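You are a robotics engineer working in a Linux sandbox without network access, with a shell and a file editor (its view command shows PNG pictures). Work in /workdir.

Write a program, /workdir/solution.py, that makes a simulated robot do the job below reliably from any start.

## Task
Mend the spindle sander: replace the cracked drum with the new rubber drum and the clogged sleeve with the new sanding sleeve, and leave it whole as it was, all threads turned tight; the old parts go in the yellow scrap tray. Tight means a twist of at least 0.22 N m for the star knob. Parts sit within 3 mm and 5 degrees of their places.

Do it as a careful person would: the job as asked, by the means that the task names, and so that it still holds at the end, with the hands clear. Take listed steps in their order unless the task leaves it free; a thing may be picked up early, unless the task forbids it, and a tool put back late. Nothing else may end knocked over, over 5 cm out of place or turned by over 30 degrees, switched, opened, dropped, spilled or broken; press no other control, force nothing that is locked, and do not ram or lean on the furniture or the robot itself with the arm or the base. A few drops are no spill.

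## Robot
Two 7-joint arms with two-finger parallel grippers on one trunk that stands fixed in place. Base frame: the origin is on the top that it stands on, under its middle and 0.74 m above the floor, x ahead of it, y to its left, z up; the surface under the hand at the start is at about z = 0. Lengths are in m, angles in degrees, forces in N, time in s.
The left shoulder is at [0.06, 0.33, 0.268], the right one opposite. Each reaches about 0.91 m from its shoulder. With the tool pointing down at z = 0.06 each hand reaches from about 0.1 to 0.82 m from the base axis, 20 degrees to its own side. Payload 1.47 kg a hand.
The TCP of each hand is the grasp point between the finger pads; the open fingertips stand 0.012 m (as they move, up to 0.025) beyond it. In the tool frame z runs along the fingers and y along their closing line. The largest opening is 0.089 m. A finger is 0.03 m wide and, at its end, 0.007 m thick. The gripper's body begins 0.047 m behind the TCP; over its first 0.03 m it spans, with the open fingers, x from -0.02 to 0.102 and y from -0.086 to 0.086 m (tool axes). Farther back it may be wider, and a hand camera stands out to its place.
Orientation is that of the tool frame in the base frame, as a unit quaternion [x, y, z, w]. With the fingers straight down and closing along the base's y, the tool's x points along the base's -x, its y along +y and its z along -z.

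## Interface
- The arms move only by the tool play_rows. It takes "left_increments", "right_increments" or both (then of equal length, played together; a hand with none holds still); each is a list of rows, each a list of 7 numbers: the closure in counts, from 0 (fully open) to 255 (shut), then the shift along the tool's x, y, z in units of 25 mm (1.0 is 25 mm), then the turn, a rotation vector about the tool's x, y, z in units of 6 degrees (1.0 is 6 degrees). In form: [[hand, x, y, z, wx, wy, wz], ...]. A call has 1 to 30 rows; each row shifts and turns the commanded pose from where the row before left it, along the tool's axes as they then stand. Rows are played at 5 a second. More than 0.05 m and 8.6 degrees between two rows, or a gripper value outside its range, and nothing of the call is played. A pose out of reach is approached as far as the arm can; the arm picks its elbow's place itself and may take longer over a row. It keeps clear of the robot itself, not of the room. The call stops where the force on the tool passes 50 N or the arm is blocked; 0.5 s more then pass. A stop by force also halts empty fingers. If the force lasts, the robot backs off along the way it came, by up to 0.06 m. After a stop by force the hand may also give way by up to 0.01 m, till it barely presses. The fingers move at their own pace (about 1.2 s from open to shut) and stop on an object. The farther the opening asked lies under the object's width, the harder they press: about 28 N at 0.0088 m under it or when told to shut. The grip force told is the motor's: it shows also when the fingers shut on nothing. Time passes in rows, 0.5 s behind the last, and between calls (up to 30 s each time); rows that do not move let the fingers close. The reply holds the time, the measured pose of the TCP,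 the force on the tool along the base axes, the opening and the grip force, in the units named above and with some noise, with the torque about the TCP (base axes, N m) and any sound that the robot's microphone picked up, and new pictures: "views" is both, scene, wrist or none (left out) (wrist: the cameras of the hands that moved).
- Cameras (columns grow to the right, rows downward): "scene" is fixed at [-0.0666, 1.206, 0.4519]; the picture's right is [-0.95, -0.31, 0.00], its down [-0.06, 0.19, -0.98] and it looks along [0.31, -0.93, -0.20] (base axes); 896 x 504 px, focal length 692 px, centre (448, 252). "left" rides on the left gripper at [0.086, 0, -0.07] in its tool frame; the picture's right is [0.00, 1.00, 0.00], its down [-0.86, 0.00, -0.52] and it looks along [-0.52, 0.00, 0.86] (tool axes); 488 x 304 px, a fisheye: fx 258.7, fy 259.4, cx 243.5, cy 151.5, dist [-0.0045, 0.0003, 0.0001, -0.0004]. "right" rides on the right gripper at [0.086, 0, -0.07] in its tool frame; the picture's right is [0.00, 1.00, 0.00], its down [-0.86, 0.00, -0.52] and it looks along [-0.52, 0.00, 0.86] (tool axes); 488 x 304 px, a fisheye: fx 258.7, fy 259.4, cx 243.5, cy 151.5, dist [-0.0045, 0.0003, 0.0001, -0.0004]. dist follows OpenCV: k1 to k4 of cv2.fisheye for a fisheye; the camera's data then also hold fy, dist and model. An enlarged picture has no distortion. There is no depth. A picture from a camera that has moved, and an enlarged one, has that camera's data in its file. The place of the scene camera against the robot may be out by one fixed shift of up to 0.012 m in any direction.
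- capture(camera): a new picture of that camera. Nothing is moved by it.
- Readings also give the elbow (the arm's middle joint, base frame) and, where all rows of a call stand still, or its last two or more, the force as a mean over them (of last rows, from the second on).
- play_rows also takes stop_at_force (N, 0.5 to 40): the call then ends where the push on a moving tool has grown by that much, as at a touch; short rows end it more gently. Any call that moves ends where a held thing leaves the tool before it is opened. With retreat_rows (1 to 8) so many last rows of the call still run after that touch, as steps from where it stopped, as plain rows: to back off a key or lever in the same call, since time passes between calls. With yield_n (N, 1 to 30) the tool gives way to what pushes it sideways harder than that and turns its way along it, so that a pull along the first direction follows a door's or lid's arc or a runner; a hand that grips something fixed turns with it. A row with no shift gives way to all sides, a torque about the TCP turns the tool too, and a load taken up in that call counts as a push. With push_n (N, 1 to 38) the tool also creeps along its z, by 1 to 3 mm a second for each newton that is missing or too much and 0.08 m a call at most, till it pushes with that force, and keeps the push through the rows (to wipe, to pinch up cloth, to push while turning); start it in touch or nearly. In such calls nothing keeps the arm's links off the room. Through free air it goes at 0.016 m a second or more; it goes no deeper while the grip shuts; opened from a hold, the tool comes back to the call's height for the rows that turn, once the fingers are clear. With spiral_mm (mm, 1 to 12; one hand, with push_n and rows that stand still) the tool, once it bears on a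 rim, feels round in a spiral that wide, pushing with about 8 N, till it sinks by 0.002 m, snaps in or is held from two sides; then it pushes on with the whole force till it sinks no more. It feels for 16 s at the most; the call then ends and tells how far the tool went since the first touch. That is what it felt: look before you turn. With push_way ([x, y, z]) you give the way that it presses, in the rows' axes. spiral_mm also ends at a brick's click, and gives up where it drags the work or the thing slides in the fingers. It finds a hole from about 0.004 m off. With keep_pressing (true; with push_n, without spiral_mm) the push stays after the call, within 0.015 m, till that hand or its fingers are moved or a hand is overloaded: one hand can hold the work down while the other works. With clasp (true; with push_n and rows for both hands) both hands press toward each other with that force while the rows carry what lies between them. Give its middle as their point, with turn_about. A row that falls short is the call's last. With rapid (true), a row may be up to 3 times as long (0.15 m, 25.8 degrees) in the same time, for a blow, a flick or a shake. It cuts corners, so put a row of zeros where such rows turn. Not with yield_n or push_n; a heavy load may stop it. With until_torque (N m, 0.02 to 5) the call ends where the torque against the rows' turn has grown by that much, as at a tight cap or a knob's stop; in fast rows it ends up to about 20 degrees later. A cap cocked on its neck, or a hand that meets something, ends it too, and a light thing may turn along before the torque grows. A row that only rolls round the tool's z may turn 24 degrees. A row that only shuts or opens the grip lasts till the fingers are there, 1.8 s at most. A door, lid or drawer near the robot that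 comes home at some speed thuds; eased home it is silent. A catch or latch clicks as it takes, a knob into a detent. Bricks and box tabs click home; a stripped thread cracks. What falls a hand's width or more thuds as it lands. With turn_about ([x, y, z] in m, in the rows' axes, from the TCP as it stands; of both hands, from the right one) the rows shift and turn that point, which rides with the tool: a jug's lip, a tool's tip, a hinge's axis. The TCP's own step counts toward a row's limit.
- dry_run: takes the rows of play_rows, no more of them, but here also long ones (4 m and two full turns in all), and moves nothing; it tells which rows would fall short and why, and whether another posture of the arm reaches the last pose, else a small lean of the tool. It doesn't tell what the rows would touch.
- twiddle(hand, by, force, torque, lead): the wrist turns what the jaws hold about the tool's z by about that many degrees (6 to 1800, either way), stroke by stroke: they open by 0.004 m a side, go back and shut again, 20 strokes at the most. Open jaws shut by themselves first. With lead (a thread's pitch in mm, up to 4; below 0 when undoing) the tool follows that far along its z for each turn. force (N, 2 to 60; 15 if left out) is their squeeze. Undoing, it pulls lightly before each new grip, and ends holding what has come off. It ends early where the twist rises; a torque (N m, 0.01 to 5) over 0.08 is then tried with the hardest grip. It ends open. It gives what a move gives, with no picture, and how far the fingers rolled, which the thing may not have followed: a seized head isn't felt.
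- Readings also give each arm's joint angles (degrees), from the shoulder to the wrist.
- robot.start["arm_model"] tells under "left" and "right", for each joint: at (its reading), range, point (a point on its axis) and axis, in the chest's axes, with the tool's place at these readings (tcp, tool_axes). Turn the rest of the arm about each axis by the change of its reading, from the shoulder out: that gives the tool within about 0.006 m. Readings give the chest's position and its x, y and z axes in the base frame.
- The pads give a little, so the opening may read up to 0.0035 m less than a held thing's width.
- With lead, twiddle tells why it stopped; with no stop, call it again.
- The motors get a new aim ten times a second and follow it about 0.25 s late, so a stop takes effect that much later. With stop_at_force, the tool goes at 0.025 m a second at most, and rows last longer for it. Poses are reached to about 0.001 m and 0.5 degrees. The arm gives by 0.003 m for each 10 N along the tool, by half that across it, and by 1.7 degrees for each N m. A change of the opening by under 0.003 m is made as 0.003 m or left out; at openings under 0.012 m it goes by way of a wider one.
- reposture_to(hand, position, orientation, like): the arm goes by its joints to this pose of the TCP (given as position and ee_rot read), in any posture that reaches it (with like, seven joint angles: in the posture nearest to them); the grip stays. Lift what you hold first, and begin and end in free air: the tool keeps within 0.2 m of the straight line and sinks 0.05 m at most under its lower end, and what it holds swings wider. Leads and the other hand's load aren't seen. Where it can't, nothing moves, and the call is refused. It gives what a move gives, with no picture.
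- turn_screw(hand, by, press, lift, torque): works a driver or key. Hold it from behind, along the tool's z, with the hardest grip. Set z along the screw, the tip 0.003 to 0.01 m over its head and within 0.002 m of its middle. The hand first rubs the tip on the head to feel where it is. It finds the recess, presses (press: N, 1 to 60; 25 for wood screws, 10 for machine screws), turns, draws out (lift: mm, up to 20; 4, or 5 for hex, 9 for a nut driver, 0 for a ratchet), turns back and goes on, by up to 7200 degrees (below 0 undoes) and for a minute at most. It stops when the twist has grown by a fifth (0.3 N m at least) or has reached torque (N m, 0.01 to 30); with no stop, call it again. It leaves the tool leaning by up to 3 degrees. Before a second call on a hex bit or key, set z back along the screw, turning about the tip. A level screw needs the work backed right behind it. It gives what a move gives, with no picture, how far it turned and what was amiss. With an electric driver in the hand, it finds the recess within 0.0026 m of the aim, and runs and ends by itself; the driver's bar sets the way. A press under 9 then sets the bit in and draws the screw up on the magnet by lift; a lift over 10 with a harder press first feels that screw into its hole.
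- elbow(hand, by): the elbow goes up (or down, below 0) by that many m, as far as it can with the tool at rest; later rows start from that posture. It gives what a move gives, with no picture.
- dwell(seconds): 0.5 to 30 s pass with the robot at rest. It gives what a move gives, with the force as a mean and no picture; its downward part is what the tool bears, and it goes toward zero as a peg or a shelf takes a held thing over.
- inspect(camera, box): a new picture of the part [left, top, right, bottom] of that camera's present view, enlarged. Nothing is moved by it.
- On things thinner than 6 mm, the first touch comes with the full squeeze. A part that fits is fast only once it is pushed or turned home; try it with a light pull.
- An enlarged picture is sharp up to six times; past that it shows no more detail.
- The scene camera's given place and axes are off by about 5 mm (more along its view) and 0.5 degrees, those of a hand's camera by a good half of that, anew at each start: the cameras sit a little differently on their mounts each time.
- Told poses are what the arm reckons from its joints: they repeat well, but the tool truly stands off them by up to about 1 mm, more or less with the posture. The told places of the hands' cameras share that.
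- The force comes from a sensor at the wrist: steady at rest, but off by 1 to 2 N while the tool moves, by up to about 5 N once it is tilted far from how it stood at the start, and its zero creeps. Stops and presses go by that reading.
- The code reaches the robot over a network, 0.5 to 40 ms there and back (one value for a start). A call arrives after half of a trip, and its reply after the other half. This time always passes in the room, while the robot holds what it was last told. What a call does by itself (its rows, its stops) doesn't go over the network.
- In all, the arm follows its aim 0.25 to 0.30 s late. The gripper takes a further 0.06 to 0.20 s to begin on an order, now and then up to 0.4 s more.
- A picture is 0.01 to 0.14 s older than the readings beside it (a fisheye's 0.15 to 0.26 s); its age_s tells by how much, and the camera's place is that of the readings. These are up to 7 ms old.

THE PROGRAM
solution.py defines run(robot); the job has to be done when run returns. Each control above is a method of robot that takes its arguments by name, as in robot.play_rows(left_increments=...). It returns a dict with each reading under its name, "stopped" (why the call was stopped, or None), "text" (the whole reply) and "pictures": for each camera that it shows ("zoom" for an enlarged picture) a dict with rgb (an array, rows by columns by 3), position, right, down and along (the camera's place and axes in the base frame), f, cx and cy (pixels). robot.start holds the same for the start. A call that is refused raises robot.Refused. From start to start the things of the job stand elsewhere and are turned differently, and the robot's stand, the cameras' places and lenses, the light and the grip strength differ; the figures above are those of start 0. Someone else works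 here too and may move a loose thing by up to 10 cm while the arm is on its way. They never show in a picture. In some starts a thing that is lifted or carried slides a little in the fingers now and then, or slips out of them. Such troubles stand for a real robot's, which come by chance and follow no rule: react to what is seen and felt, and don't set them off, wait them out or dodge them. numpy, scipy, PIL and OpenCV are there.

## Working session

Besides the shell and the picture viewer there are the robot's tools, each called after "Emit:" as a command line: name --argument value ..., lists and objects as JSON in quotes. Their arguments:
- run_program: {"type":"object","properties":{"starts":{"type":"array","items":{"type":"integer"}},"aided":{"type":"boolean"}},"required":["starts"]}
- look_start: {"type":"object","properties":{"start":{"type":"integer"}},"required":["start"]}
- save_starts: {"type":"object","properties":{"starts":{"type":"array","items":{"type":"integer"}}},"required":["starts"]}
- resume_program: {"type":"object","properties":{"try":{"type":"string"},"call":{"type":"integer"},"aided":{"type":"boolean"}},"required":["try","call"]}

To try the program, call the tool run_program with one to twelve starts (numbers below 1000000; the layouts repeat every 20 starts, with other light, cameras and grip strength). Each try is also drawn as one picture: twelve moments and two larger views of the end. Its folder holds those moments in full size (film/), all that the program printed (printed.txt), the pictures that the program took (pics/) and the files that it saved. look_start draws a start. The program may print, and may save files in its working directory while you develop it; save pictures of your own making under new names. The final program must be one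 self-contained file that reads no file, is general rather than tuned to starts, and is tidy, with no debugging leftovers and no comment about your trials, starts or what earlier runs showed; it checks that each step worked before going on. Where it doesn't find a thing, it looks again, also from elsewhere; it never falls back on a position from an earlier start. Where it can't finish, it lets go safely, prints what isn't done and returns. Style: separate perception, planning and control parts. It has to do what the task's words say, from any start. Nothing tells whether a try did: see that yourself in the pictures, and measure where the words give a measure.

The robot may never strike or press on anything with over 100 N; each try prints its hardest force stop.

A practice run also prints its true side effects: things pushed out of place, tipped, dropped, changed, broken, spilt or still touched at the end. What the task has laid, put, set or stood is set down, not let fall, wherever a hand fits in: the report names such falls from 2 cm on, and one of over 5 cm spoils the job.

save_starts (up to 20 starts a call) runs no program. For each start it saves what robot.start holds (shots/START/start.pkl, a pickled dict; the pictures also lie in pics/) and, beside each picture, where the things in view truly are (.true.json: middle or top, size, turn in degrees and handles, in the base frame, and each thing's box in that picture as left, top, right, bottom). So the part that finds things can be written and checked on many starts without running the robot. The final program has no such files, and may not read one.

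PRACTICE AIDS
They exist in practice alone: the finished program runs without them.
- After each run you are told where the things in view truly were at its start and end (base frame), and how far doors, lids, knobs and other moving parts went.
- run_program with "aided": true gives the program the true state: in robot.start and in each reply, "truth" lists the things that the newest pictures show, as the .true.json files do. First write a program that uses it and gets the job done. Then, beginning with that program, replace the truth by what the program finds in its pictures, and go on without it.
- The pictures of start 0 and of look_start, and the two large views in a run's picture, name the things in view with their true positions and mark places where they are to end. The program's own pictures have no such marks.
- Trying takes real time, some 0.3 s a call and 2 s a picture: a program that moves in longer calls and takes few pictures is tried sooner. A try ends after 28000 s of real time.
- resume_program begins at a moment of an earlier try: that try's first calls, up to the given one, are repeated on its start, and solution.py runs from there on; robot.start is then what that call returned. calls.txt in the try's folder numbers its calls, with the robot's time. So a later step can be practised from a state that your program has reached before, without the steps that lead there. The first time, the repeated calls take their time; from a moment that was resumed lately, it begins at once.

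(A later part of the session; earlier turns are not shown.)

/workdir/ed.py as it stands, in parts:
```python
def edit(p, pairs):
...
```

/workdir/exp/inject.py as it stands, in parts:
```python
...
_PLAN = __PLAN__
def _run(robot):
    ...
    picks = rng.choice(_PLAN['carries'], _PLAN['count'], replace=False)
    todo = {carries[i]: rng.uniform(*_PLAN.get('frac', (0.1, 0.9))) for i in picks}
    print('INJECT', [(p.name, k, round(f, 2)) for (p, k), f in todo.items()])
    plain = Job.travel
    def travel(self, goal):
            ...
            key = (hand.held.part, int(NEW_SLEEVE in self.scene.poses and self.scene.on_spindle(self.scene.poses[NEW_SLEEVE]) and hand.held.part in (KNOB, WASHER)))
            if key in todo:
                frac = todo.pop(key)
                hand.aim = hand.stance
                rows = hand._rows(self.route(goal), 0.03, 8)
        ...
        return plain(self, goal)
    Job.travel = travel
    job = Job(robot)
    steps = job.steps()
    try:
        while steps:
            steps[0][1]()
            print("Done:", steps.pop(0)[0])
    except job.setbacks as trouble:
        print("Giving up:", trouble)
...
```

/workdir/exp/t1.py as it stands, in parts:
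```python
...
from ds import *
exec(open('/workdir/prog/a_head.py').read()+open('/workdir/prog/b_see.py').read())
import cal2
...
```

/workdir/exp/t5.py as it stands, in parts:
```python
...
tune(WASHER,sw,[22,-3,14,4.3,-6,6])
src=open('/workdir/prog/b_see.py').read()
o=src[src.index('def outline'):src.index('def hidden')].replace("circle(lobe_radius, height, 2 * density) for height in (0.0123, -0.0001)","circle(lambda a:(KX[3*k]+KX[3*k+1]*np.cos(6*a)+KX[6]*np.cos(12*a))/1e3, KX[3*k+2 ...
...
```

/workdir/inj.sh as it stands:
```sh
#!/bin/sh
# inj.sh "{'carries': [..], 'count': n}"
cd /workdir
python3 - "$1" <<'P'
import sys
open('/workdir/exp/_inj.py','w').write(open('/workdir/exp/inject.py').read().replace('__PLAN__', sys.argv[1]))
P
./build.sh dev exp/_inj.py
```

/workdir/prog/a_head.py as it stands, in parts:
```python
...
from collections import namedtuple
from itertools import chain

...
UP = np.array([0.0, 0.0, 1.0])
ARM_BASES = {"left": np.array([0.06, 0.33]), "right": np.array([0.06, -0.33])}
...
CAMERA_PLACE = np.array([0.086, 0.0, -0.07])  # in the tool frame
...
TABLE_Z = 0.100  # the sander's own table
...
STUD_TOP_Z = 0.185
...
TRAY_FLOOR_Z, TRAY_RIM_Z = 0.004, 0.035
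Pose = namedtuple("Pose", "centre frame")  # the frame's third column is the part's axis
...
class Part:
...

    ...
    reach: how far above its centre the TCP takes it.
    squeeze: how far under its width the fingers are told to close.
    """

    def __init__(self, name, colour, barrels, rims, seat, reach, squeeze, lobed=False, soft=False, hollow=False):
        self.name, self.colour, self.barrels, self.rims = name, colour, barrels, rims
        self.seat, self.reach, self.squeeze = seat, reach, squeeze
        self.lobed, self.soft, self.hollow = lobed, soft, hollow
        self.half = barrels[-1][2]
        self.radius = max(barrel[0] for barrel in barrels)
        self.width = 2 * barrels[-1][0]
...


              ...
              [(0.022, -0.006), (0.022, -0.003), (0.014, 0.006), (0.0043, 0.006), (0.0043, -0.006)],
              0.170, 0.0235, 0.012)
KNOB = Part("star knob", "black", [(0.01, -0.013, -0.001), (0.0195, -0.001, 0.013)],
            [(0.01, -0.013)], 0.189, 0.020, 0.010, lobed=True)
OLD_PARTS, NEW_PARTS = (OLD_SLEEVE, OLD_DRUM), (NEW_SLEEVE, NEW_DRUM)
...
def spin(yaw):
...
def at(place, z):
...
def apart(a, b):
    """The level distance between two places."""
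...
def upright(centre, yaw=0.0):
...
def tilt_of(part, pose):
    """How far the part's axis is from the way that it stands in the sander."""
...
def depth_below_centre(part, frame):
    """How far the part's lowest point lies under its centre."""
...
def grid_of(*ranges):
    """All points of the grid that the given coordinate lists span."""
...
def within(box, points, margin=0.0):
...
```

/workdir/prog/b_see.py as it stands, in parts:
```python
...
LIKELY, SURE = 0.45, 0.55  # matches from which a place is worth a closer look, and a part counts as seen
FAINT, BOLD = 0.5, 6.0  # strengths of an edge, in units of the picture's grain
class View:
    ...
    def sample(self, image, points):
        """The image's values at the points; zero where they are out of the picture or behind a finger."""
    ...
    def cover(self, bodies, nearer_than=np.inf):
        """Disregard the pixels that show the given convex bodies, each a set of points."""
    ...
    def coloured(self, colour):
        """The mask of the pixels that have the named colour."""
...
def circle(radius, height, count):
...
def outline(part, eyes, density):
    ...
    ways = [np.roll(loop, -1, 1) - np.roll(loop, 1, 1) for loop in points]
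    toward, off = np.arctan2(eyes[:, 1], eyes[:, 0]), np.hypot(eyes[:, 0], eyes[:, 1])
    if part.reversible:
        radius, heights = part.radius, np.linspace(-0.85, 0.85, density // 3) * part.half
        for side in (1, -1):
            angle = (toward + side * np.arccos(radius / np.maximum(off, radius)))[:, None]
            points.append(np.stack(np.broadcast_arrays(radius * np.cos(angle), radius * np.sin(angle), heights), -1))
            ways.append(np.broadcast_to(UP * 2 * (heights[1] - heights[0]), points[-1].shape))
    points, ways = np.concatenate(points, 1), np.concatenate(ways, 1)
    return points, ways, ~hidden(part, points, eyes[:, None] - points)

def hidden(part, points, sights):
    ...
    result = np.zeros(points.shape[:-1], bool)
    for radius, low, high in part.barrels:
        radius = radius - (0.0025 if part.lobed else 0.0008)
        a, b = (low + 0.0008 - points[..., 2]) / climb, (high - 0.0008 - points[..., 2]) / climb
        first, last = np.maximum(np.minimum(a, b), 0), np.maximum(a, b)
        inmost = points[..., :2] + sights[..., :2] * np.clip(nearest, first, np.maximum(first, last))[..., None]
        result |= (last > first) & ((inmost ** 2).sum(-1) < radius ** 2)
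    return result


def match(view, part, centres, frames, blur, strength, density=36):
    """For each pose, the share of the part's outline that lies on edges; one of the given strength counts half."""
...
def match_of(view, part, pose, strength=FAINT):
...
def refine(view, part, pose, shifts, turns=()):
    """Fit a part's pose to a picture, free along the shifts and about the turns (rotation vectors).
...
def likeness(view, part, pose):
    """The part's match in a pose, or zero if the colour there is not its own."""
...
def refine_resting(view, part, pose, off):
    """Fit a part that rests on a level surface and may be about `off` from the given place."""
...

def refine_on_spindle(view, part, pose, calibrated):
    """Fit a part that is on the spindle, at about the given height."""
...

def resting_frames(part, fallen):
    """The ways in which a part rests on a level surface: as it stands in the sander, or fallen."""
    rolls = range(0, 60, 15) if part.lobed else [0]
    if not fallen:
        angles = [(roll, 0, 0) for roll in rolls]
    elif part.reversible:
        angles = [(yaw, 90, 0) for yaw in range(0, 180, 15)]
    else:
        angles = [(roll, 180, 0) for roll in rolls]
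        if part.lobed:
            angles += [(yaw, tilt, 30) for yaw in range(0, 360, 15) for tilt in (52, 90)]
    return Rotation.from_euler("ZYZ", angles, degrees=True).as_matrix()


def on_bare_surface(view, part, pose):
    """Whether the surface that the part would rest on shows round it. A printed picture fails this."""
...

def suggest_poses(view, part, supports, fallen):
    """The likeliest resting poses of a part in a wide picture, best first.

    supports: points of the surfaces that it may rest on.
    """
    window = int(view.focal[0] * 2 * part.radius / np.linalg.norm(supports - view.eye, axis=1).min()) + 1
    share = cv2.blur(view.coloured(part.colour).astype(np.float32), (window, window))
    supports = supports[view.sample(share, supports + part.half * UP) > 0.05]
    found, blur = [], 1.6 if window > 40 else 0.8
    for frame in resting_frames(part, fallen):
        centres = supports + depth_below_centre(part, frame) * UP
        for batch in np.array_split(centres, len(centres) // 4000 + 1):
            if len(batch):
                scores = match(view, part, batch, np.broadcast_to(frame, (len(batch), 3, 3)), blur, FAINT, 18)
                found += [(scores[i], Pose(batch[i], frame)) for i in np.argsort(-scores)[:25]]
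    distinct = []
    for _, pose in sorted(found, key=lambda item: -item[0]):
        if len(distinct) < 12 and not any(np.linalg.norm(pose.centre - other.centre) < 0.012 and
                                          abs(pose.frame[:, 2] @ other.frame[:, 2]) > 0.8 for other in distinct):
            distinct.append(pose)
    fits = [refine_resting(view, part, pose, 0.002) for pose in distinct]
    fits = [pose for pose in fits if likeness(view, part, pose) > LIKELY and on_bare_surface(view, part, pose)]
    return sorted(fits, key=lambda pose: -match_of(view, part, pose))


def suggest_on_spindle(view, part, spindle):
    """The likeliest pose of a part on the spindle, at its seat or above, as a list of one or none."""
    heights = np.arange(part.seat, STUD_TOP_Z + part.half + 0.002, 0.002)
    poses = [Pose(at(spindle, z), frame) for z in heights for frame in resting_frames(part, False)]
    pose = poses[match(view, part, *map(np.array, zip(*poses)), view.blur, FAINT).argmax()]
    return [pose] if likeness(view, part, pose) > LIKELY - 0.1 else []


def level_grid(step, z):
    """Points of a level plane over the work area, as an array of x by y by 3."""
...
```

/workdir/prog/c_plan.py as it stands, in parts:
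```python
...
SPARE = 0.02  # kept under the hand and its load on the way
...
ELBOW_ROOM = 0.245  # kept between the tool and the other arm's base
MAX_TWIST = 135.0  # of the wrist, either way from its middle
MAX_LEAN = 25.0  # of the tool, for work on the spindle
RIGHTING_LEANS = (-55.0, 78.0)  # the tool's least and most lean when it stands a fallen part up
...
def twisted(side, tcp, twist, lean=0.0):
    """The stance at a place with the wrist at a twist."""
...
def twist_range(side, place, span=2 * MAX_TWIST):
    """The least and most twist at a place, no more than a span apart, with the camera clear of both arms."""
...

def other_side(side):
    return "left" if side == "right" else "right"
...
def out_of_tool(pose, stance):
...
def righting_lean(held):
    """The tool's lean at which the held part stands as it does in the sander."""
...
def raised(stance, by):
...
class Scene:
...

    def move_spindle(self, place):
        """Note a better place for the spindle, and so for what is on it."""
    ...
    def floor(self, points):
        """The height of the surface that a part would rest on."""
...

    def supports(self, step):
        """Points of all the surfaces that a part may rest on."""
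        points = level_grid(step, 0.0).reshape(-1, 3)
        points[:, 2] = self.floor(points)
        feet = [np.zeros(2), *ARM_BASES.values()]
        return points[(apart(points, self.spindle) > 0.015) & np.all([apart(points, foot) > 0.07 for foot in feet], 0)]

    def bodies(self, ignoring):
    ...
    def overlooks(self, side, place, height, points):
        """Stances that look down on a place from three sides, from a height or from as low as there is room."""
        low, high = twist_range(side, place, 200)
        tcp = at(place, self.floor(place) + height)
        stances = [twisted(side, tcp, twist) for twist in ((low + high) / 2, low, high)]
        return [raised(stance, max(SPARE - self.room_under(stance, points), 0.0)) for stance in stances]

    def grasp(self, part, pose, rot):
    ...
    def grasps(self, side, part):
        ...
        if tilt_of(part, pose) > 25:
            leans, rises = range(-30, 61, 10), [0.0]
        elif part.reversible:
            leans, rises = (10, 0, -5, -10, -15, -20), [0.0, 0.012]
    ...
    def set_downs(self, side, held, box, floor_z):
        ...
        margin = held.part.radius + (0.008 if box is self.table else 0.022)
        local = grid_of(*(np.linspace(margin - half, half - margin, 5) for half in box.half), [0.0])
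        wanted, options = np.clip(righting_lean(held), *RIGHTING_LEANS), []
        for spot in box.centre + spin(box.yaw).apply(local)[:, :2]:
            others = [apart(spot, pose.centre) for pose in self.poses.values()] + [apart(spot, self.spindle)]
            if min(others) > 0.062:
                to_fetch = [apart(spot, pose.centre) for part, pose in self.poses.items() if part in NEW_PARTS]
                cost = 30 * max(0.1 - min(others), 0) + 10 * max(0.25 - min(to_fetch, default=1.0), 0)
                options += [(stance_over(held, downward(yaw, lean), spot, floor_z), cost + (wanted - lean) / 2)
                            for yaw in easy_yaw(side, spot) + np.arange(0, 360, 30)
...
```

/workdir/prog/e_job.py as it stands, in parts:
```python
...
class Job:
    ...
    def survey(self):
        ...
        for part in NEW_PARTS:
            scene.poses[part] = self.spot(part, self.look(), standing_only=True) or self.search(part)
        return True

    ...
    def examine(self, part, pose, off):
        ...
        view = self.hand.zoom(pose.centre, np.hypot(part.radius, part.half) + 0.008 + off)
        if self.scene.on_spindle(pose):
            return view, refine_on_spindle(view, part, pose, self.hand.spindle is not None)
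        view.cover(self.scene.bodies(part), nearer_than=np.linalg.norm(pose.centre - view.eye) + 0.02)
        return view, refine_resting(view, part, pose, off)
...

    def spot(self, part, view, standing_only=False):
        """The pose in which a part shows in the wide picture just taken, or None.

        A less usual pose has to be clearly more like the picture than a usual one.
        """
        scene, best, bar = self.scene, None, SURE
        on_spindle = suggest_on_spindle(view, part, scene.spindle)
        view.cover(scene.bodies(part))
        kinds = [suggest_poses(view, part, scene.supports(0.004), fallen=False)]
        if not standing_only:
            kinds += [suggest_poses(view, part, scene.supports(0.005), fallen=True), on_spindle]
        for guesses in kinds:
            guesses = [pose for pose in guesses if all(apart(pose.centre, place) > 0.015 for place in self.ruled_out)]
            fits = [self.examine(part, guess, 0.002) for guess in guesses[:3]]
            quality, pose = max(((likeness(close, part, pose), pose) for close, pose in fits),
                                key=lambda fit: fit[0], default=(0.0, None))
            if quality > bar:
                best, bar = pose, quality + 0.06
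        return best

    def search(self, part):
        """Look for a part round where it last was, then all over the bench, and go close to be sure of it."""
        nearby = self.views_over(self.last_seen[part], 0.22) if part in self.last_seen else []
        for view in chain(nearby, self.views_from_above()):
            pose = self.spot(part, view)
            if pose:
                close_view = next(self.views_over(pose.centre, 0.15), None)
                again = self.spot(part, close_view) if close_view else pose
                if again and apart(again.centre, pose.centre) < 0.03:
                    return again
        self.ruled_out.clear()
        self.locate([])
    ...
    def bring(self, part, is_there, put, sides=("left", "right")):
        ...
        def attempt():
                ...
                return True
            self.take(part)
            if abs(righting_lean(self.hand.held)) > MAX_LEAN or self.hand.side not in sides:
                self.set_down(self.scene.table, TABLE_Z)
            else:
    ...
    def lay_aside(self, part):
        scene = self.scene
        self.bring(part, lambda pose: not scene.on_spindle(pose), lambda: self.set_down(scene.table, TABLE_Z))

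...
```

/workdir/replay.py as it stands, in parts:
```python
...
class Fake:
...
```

View /workdir/exp/o.png

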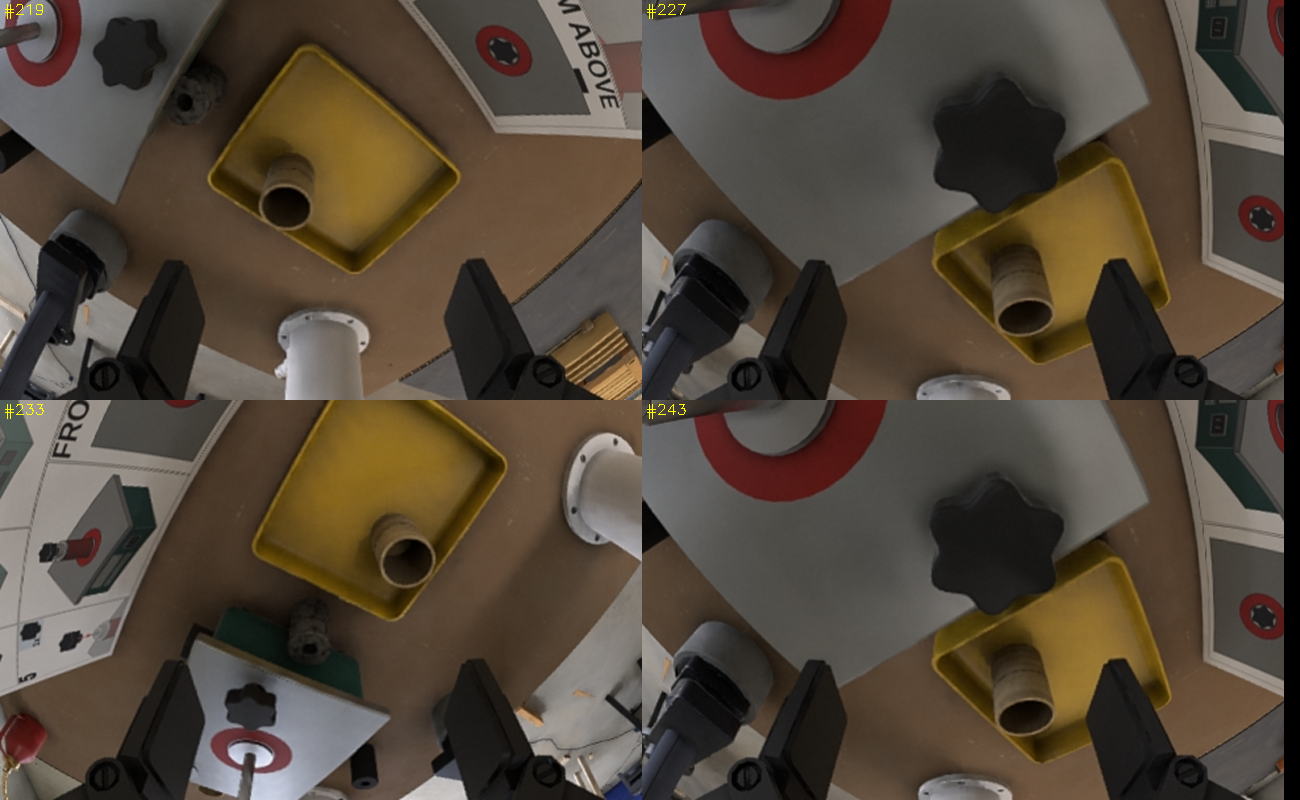

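```bash
cd /workdir && rm -rf prog_v2 && cp -r prog prog_v2 && python3 - <<'E'
from ed import edit
edit('a_head.py', [
("""    squeeze: how far under its width the fingers are told to close.
    \"\"\"

    def __init__(self, name, colour, barrels, rims, seat, reach, squeeze, lobed=False, soft=False, hollow=False):
        self.name, self.colour, self.barrels, self.rims = name, colour, barrels, rims
        self.seat, self.reach, self.squeeze = seat, reach, squeeze
""", """    squeeze: how far under its width the fingers are told to close.
    falls: the tilts in which it can come to rest after a fall, other than upright.
    \"\"\"

    def __init__(self, name, colour, barrels, rims, seat, reach, squeeze, falls=(90,),
                 lobed=False, soft=False, hollow=False):
        self.name, self.colour, self.barrels, self.rims = name, colour, barrels, rims
        self.seat, self.reach, self.squeeze, self.falls = seat, reach, squeeze, falls
"""),
("""              0.170, 0.0235, 0.012)""", """              0.170, 0.0235, 0.012, falls=(180,))"""),
("""            [(0.01, -0.013)], 0.189, 0.020, 0.010, lobed=True)""", """            [(0.01, -0.013), (0.0045, -0.013)], 0.189, 0.020, 0.010, falls=(50, 90, 180), lobed=True)"""),
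])
edit('b_see.py', [
("""    toward, off = np.arctan2(eyes[:, 1], eyes[:, 0]), np.hypot(eyes[:, 0], eyes[:, 1])
    if part.reversible:
        radius, heights = part.radius, np.linspace(-0.85, 0.85, density // 3) * part.half
        for side in (1, -1):
            angle = (toward + side * np.arccos(radius / np.maximum(off, radius)))[:, None]
            points.append(np.stack(np.broadcast_arrays(radius * np.cos(angle), radius * np.sin(angle), heights), -1))
            ways.append(np.broadcast_to(UP * 2 * (heights[1] - heights[0]), points[-1].shape))
""", """    for radius, low, high in part.barrels:
        girth = circle(lobe_radius if part.lobed and radius == part.radius else radius, 0.0, 60)
        sideways = (eyes[:, :1] * girth[:, 1] - eyes[:, 1:2] * girth[:, 0]) / (apart(eyes[:, None], girth) + 1e-9)
        heights, step = np.linspace(low, high, int(density * (high - low) / 0.18) + 3, retstep=True)
        for flank in (sideways.argmin(1), sideways.argmax(1)):
            points.append(girth[flank, None] + heights[1:-1, None] * UP)
            ways.append(np.broadcast_to(UP * 2 * step, points[-1].shape))
"""),
("""def refine_on_spindle(view, part, pose, calibrated):""", """def refine_perched(view, part, pose):
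    \"\"\"Fit a part that leans on the spindle, free in every way.\"\"\"
    return refine(view, part, pose, 0.003 * np.eye(3), 8 * pose.frame.T[:3 if part.lobed else 2])


def refine_on_spindle(view, part, pose, calibrated):"""),
("""def resting_frames(part, fallen):
    \"\"\"The ways in which a part rests on a level surface: as it stands in the sander, or fallen.\"\"\"
    rolls = range(0, 60, 15) if part.lobed else [0]
    if not fallen:
        angles = [(roll, 0, 0) for roll in rolls]
    elif part.reversible:
        angles = [(yaw, 90, 0) for yaw in range(0, 180, 15)]
    else:
        angles = [(roll, 180, 0) for roll in rolls]
        if part.lobed:
            angles += [(yaw, tilt, 30) for yaw in range(0, 360, 15) for tilt in (52, 90)]
    return Rotation.from_euler("ZYZ", angles, degrees=True).as_matrix()
""", """def tilted_frames(part, tilts):
    \"\"\"The different ways in which a part can be turned about the vertical, at each of the tilts.\"\"\"
    angles = []
    for tilt in tilts:
        period = 360 if tilt % 180 else 60 if part.lobed else 15
        angles += [(yaw, tilt, 30) for yaw in range(0, period, 15)]
    return Rotation.from_euler("ZYZ", angles, degrees=True).as_matrix()
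"""),
("""def suggest_poses(view, part, supports, fallen):
    \"\"\"The likeliest resting poses of a part in a wide picture, best first.

    supports: points of the surfaces that it may rest on.
    \"\"\"
    window = int(view.focal[0] * 2 * part.radius / np.linalg.norm(supports - view.eye, axis=1).min()) + 1
    share = cv2.blur(view.coloured(part.colour).astype(np.float32), (window, window))
    supports = supports[view.sample(share, supports + part.half * UP) > 0.05]
    found, blur = [], 1.6 if window > 40 else 0.8
    for frame in resting_frames(part, fallen):
        centres = supports + depth_below_centre(part, frame) * UP
        for batch in np.array_split(centres, len(centres) // 4000 + 1):
            if len(batch):
                scores = match(view, part, batch, np.broadcast_to(frame, (len(batch), 3, 3)), blur, FAINT, 18)
                found += [(scores[i], Pose(batch[i], frame)) for i in np.argsort(-scores)[:25]]
    distinct = []
    for _, pose in sorted(found, key=lambda item: -item[0]):
        if len(distinct) < 12 and not any(np.linalg.norm(pose.centre - other.centre) < 0.012 and
                                          abs(pose.frame[:, 2] @ other.frame[:, 2]) > 0.8 for other in distinct):
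            distinct.append(pose)
    fits = [refine_resting(view, part, pose, 0.002) for pose in distinct]
    fits = [pose for pose in fits if likeness(view, part, pose) > LIKELY and on_bare_surface(view, part, pose)]
    return sorted(fits, key=lambda pose: -match_of(view, part, pose))


def suggest_on_spindle(view, part, spindle):
    \"\"\"The likeliest pose of a part on the spindle, at its seat or above, as a list of one or none.\"\"\"
    heights = np.arange(part.seat, STUD_TOP_Z + part.half + 0.002, 0.002)
    poses = [Pose(at(spindle, z), frame) for z in heights for frame in resting_frames(part, False)]
    pose = poses[match(view, part, *map(np.array, zip(*poses)), view.blur, FAINT).argmax()]
    return [pose] if likeness(view, part, pose) > LIKELY - 0.1 else []
""", """def rough_poses(view, part, supports, tilts):
    \"\"\"Distinct poses that suit a wide picture, best first, with the part's lowest point level with a support.\"\"\"
    window = int(view.focal[0] * 2 * part.radius / np.linalg.norm(supports - view.eye, axis=1).min(initial=1.0)) + 1
    share = cv2.blur(view.coloured(part.colour).astype(np.float32), (window, window))
    supports = supports[view.sample(share, supports + part.half * UP) > 0.05]
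    found, blur = [], 1.6 if window > 40 else 0.8
    for frame in tilted_frames(part, tilts):
        for first in range(0, len(supports), 4000):
            centres = supports[first:first + 4000] + depth_below_centre(part, frame) * UP
            scores = match(view, part, centres, np.broadcast_to(frame, (len(centres), 3, 3)), blur, FAINT, 18)
            found += [(scores[i], Pose(centres[i], frame)) for i in np.argsort(-scores)[:25]]
    distinct = []
    for _, pose in sorted(found, key=lambda item: -item[0]):
        if len(distinct) < 10 and not any(np.linalg.norm(pose.centre - other.centre) < 0.012 and
                                          abs(pose.frame[:, 2] @ other.frame[:, 2]) > 0.8 for other in distinct):
            distinct.append(pose)
    return distinct


def best_few(view, part, poses):
    \"\"\"Those of the poses that are worth a closer look.\"\"\"
    rated = sorted(((likeness(view, part, pose), pose) for pose in poses), key=lambda item: -item[0])
    return [pose for quality, pose in rated[:3] if quality > LIKELY]


def suggest_resting(view, part, supports, tilt):
    \"\"\"The likeliest poses of a part that rests on one of the supports at a tilt.\"\"\"
    fits = [refine_resting(view, part, pose, 0.002) for pose in rough_poses(view, part, supports, [tilt])]
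    return best_few(view, part, [pose for pose in fits if on_bare_surface(view, part, pose)])


def suggest_on_spindle(view, part, spindle):
    \"\"\"The likeliest pose of a part that is on the spindle, at its seat or above.\"\"\"
    supports = grid_of(spindle[:1], spindle[1:], np.arange(part.seat - part.half, STUD_TOP_Z + 0.002, 0.002))
    return rough_poses(view, part, supports, [0])[:1]


def suggest_perched(view, part, spindle):
    \"\"\"The likeliest poses of a part that has been caught askew by the spindle or by what is on it.\"\"\"
    offsets = np.arange(-0.024, 0.025, 0.004)
    supports = at(spindle, 0.0) + grid_of(offsets, offsets, [TABLE_Z + 0.004, 0.152, 0.164, 0.176])
    poses = rough_poses(view, part, supports, range(0, 91, 15))
    return best_few(view, part, [refine_perched(view, part, pose) for pose in poses[:4]])
"""),
])
edit('c_plan.py', [
("""    def move_spindle(self, place):""", """    def at_spindle(self, pose):
        return apart(pose.centre, self.spindle) < 0.036

    def move_spindle(self, place):"""),
("""    def supports(self, step):
        \"\"\"Points of all the surfaces that a part may rest on.\"\"\"
        points = level_grid(step, 0.0).reshape(-1, 3)
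        points[:, 2] = self.floor(points)
        feet = [np.zeros(2), *ARM_BASES.values()]
        return points[(apart(points, self.spindle) > 0.015) & np.all([apart(points, foot) > 0.07 for foot in feet], 0)]
""", """    def in_sight(self, eye, points):
        \"\"\"Whether the points show from the eye, or the sander's table hides them.\"\"\"
        share = np.clip((TABLE_Z - points[..., 2:]) / (eye[2] - points[..., 2:]), 0, 1)
        return (points[..., 2] >= TABLE_Z) | ~within(self.table, points + share * (eye - points))

    def supports(self, eye, around, radius):
        \"\"\"Points of the surfaces that a part may rest on, within a radius and in sight of the eye.\"\"\"
        points = level_grid(0.004, 0.0).reshape(-1, 3)
        points = points[(apart(points, around) < radius) & (points[:, 0] < self.spindle[0] + BENCH_AHEAD)]
        top = at([0, 0], TABLE_Z) + points[within(self.table, points) & (apart(points, self.spindle) > 0.03)]
        points = points[~within(self.table, points, -0.01)]
        points[:, 2] = TRAY_FLOOR_Z * within(self.tray, points)
        free = self.in_sight(eye, points + 0.025 * UP)
        free &= within(self.tray, points, -0.012) | ~within(self.tray, points, 0.008)
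        for foot in (np.zeros(2), *ARM_BASES.values()):
            free &= apart(points, foot) > 0.07
        return np.vstack([top, points[free]])
"""),
("""MAX_TWIST = 135.0""", """BENCH_AHEAD = 0.32  # the hands keep to the bench within this much beyond the spindle
MAX_TWIST = 135.0"""),
("""        \"\"\"Stances that look down on a place from three sides, from a height or from as low as there is room.\"\"\"
        low, high = twist_range(side, place, 200)
        tcp = at(place, self.floor(place) + height)
        stances = [twisted(side, tcp, twist) for twist in ((low + high) / 2, low, high)]
        return [raised(stance, max(SPARE - self.room_under(stance, points), 0.0)) for stance in stances]
""", """        \"\"\"Stances that look down on a place from up to three sides, from a height or from as low as there is room.\"\"\"
        low, high = twist_range(side, place, 200)
        stances = [twisted(side, at(place, self.floor(place) + height), twist) for twist in ((low + high) / 2, low, high)]
        stances = [raised(stance, max(SPARE - self.room_under(stance, points), 0.0)) for stance in stances]
        return sorted(stances, key=lambda stance: not self.in_sight(eye_of(stance), at(place, self.floor(place))))
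"""),
("""def other_side(side):""", """def eye_of(stance):
    return stance.tcp + stance.rot.apply(CAMERA_PLACE)


def other_side(side):"""),
("""            leans, rises = range(-30, 61, 10), [0.0]
""", """            leans, rises = range(-30, 61, 10), [0.0, 0.012]
"""),
("""        local = grid_of(*(np.linspace(margin - half, half - margin, 5) for half in box.half), [0.0])
        wanted, options = np.clip(righting_lean(held), *RIGHTING_LEANS), []
        for spot in box.centre + spin(box.yaw).apply(local)[:, :2]:
""", """        wanted, options = np.clip(righting_lean(held), *RIGHTING_LEANS), []
        for local in grid_of(*(np.linspace(margin - half, half - margin, 7) for half in box.half), [0.0]):
            spot, to_edge = box.centre + spin(box.yaw).apply(local)[:2], min(box.half - np.abs(local[:2]))
"""),
("""                cost = 30 * max(0.1 - min(others), 0) + 10 * max(0.25 - min(to_fetch, default=1.0), 0)
""", """                cost = (30 * max(0.085 - min(others), 0) + 50 * max(0.05 - to_edge, 0)
                        + 10 * max(0.25 - min(to_fetch, default=1.0), 0))
"""),
])
edit('e_job.py', [
("""            scene.poses[part] = self.spot(part, self.look(), standing_only=True) or self.search(part)
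""", """            view = self.look()
            guesses = suggest_resting(view, part, scene.supports(view.eye, scene.spindle, 1.0), 0)
            scene.poses[part] = self.pick_out(part, [guesses]) or self.search(part)
"""),
("""        if self.scene.on_spindle(pose):
            return view, refine_on_spindle(view, part, pose, self.hand.spindle is not None)
""", """        if apart(pose.centre, self.scene.spindle) < 0.004 and tilt_of(part, pose) < 5:
            return view, refine_on_spindle(view, part, pose, self.hand.spindle is not None)
        if self.scene.at_spindle(pose):
            return view, refine_perched(view, part, pose)
"""),
("""    def spot(self, part, view, standing_only=False):
        \"\"\"The pose in which a part shows in the wide picture just taken, or None.

        A less usual pose has to be clearly more like the picture than a usual one.
        \"\"\"
        scene, best, bar = self.scene, None, SURE
        on_spindle = suggest_on_spindle(view, part, scene.spindle)
        view.cover(scene.bodies(part))
        kinds = [suggest_poses(view, part, scene.supports(0.004), fallen=False)]
        if not standing_only:
            kinds += [suggest_poses(view, part, scene.supports(0.005), fallen=True), on_spindle]
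        for guesses in kinds:
            guesses = [pose for pose in guesses if all(apart(pose.centre, place) > 0.015 for place in self.ruled_out)]
            fits = [self.examine(part, guess, 0.002) for guess in guesses[:3]]
            quality, pose = max(((likeness(close, part, pose), pose) for close, pose in fits),
                                key=lambda fit: fit[0], default=(0.0, None))
            if quality > bar:
                best, bar = pose, quality + 0.06
        return best

    def search(self, part):
        \"\"\"Look for a part round where it last was, then all over the bench, and go close to be sure of it.\"\"\"
        nearby = self.views_over(self.last_seen[part], 0.22) if part in self.last_seen else []
        for view in chain(nearby, self.views_from_above()):
            pose = self.spot(part, view)
            if pose:
                close_view = next(self.views_over(pose.centre, 0.15), None)
                again = self.spot(part, close_view) if close_view else pose
                if again and apart(again.centre, pose.centre) < 0.03:
                    return again
""", """    def pick_out(self, part, kinds):
        \"\"\"Examine guesses at a part's pose and return the best fit, or None.

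        The kinds of guesses go from usual to odd; an odder one has to be clearly more like the picture.
        \"\"\"
        best, bar = None, SURE
        for guesses in kinds:
            guesses = [pose for pose in guesses if all(apart(pose.centre, place) > 0.015 for place in self.ruled_out)]
            fits = [self.examine(part, guess, 0.002) for guess in guesses]
            quality, pose = max(((likeness(close, part, pose), pose) for close, pose in fits),
                                key=lambda fit: fit[0], default=(0.0, None))
            if quality > bar:
                best, bar = pose, quality + 0.04
        return best

    def spot(self, part, view, around, radius):
        \"\"\"The pose in which a part shows near a place in the wide picture just taken, or None.\"\"\"
        scene, kinds = self.scene, []
        if apart(around, scene.spindle) < radius:
            kinds = [suggest_on_spindle(view, part, scene.spindle), suggest_perched(view, part, scene.spindle)]
        view.cover(scene.bodies(part))
        supports = scene.supports(view.eye, around, radius)
        return self.pick_out(part, [suggest_resting(view, part, supports, tilt) for tilt in (0, *part.falls)] + kinds)

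    def search(self, part):
        \"\"\"Look for a part round where it last was, then all over the bench, and go close to be sure of it.\"\"\"
        place = self.last_seen.get(part, self.scene.spindle)
        nearby = self.views_over(place, 0.22) if part in self.last_seen else []
        for views, radius in ((nearby, 0.2), (self.views_from_above(), 1.0)):
            for guess in filter(None, (self.spot(part, view, place, radius) for view in views)):
                for view in islice(self.views_over(guess.centre, 0.15), 2):
                    pose = self.spot(part, view, guess.centre, 0.04)
                    if pose:
                        return pose
"""),
("""            self.take(part)
            if abs(righting_lean(self.hand.held)) > MAX_LEAN or self.hand.side not in sides:
""", """            fallen = tilt_of(part, self.scene.poses[part]) > MAX_LEAN
            self.take(part)
            if fallen or self.hand.side not in sides:
"""),
("""lambda pose: not scene.on_spindle(pose), lambda""", """lambda pose: not scene.at_spindle(pose), lambda"""),
])
edit('a_head.py', [("from itertools import chain", "from itertools import islice")])
E
python3 - <<'E'
s=open('/workdir/exp/inject.py').read()
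s=s.replace("""    todo = {carries[i]: rng.uniform(*_PLAN.get('frac', (0.1, 0.9))) for i in picks}
    print('INJECT', [(p.name, k, round(f, 2)) for (p, k), f in todo.items()])""","""    todo = {carries[i]: list(rng.uniform(*_PLAN.get('frac', (0.1, 0.9)), _PLAN.get('times', 1))) for i in picks}
    print('INJECT', [(p.name, k, np.round(f, 2).tolist()) for (p, k), f in todo.items()])""")
s=s.replace("""            if key in todo:
                frac = todo.pop(key)
""","""            if todo.get(key) and tilt_of(hand.held.part, out_of_tool(hand.held.pose, hand.stance)) < 25:
                frac = todo[key].pop()
""")
s=s.replace("""    Job.travel = travel
""","""    Job.travel = travel
    plain_search = Job.search
    def search(self, part):
        pose = plain_search(self, part); t = robot.truth.get(part.name)
        print('   FOUND #%d' % robot.n, part.name, pose.centre.round(3), 'tilt %.0f' % tilt_of(part, pose), 'true', t and (t['centre'], t['tilt']))
        return pose
    Job.search = search
""")
open('/workdir/exp/inject.py','w').write(s)
E
./inj.sh "{'carries': [0,1,6,7], 'count': 3}"
```

```text
1763 solution.py
```

```bash
cd /workdir && ls && wc -l prog/*.py solution.py && cat build.sh inj.sh
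```

```text
__pycache__
build.sh
ds.py
ed.py
exp
inj.sh
lg.sh
lib0.py
mont.py
pics
prog
prog_v1
prog_v2
replay.py
runs
shots
solution.py
src
start0
tbl.py
troubles.py
   150 prog/a_head.py
   480 prog/b_see.py
   333 prog/c_plan.py
   157 prog/d_ctl.py
   536 prog/e_job.py
  1763 solution.py
  3419 total
#!/bin/sh
# usage: build.sh [dev] [extra.py]
cd /workdir
cat prog/[a-e]_*.py > solution.py
if [ "$1" = dev ]; then cat src/dev.py >> solution.py; fi
if [ -n "$2" ]; then cat "$2" >> solution.py; fi
python3 -m py_compile solution.py && wc -l solution.py
#!/bin/sh
# inj.sh "{'carries': [..], 'count': n}"
cd /workdir
python3 - "$1" <<'P'
import sys
open('/workdir/exp/_inj.py','w').write(open('/workdir/exp/inject.py').read().replace('__PLAN__', sys.argv[1]))
P
./build.sh dev exp/_inj.py
```

```bash
cd /workdir && cat prog/a_head.py
```

```text
"""Mend the spindle sander: swap its drum and sleeve, then refit the washer and the star knob.

The file has five parts: the things, perception, planning, control and the job.
Lengths are in m and angles in degrees; places are in the robot's base frame.
"""
from collections import namedtuple
from itertools import islice

import cv2
import numpy as np
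from scipy.optimize import least_squares
from scipy.spatial.transform import Rotation

# ======================================================================================
# The things
# ======================================================================================

UP = np.array([0.0, 0.0, 1.0])

ARM_BASES = {"left": np.array([0.06, 0.33]), "right": np.array([0.06, -0.33])}
SHOULDER_Z = 0.268
FULL_OPENING = 0.0888
CAMERA_PLACE = np.array([0.086, 0.0, -0.07])  # in the tool frame
CAMERA_AXES = np.array([[0.0, 1.0, 0.0], [-0.856, 0.0, -0.517], [-0.517, 0.0, 0.856]])

WORK_AREA = ((-0.06, 0.70), (-0.62, 0.62))  # the x and y ranges in which things are sought
TABLE_Z = 0.100  # the sander's own table
TABLE_HALF = np.array([0.09, 0.115])
RING_RADIUS = 0.042  # the red insert round the spindle
STUD_TOP_Z = 0.185
THREAD_PITCH = 0.00125
KNOB_LOOSE_Z = 0.196  # the height of the knob's centre when it sits on the thread's start
TRAY_HALF = np.array([0.075, 0.09])
TRAY_FLOOR_Z, TRAY_RIM_Z = 0.004, 0.035

Pose = namedtuple("Pose", "centre frame")  # the frame's third column is the part's axis
Box = namedtuple("Box", "centre yaw half")  # a level rectangle


class Trouble(Exception):
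    """A step did not work."""


class Part:
    """A part that is round about one axis. Heights are along that axis, from its centre.

    barrels: (radius, low, high) of the cylinders that it is made of; the fingers take the last.
    rims: (radius, height) of the circular edges that show in pictures.
    seat: the height of its centre in the whole sander.
    reach: how far above its centre the TCP takes it.
    squeeze: how far under its width the fingers are told to close.
    falls: the tilts in which it can come to rest after a fall, other than upright.
    """

    def __init__(self, name, colour, barrels, rims, seat, reach, squeeze, falls=(90,),
                 lobed=False, soft=False, hollow=False):
        self.name, self.colour, self.barrels, self.rims = name, colour, barrels, rims
        self.seat, self.reach, self.squeeze, self.falls = seat, reach, squeeze, falls
        self.lobed, self.soft, self.hollow = lobed, soft, hollow
        self.half = barrels[-1][2]
        self.radius = max(barrel[0] for barrel in barrels)
        self.width = 2 * barrels[-1][0]
        self.reversible = len(barrels) == 1


def make_drum(name, colour, soft=False):
    rims = [(radius, sign * height) for sign in (1, -1) for radius, height in ((0.0189, 0.0293), (0.0063, 0.0293))]
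    return Part(name, colour, [(0.019, -0.03, 0.03)], rims, 0.134, 0.027, 0.008, soft=soft)


def make_sleeve(name, colour):
    rims = [(radius, sign * 0.0296) for sign in (1, -1) for radius in (0.0217, 0.0194)]
    return Part(name, colour, [(0.0217, -0.0295, 0.0295)], rims, 0.1335, 0.027, 0.005, hollow=True)


OLD_DRUM, NEW_DRUM = make_drum("cracked drum", "grey"), make_drum("new rubber drum", "black", soft=True)
OLD_SLEEVE, NEW_SLEEVE = make_sleeve("clogged sleeve", "tan"), make_sleeve("new sanding sleeve", "red")
WASHER = Part("clamp washer", "steel", [(0.022, -0.006, -0.003), (0.014, -0.003, 0.006)],
              [(0.022, -0.006), (0.022, -0.003), (0.014, 0.006), (0.0043, 0.006), (0.0043, -0.006)],
              0.170, 0.0235, 0.012, falls=(180,))
KNOB = Part("star knob", "black", [(0.01, -0.013, -0.001), (0.0195, -0.001, 0.013)],
            [(0.01, -0.013), (0.0045, -0.013)], 0.189, 0.020, 0.010, falls=(50, 90, 180), lobed=True)
OLD_PARTS, NEW_PARTS = (OLD_SLEEVE, OLD_DRUM), (NEW_SLEEVE, NEW_DRUM)


def wrap(angle, period=360.0):
    return (angle + period / 2) % period - period / 2


def spin(yaw):
    return Rotation.from_euler("z", yaw, degrees=True)


def bearing_of(vector):
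    return np.degrees(np.arctan2(vector[1], vector[0]))


def at(place, z):
    return np.array([place[0], place[1], z], float)


def apart(a, b):
    """The level distance between two places."""
    return np.linalg.norm(np.asarray(a)[..., :2] - np.asarray(b)[..., :2], axis=-1)


def upright(centre, yaw=0.0):
    return Pose(np.asarray(centre, float), spin(yaw).as_matrix())


def tilt_of(part, pose):
    """How far the part's axis is from the way that it stands in the sander."""
    rise = abs(pose.frame[2, 2]) if part.reversible else pose.frame[2, 2]
    return np.degrees(np.arccos(np.clip(rise, -1, 1)))


def is_lying(part, pose):
    return 25 < tilt_of(part, pose) < 155


def depth_below_centre(part, frame):
    """How far the part's lowest point lies under its centre."""
    rise = frame[2, 2]
    level = np.sqrt(max(0.0, 1 - rise ** 2))
    return max(radius * level - height * rise for radius, *ends in part.barrels for height in ends)


def ends_of(part, pose):
    return [pose.centre + sign * part.half * pose.frame[:, 2] for sign in (1, -1)]


def top_of(part, pose):
    return pose.centre[2] + depth_below_centre(part, -pose.frame)


def fingertip(opening):
    """How far the fingertips stand beyond the TCP."""
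    return np.interp(opening, [0.03, 0.044, 0.054, 0.068, FULL_OPENING], [0.025, 0.024, 0.0225, 0.0195, 0.0125])


def grid_of(*ranges):
    """All points of the grid that the given coordinate lists span."""
    return np.stack(np.meshgrid(*ranges, indexing="ij"), -1).reshape(-1, len(ranges))


def within(box, points, margin=0.0):
    local = (np.asarray(points)[..., :2] - box.centre) @ spin(box.yaw).as_matrix()[:2, :2]
    return np.all(np.abs(local) <= box.half + margin, axis=-1)
```

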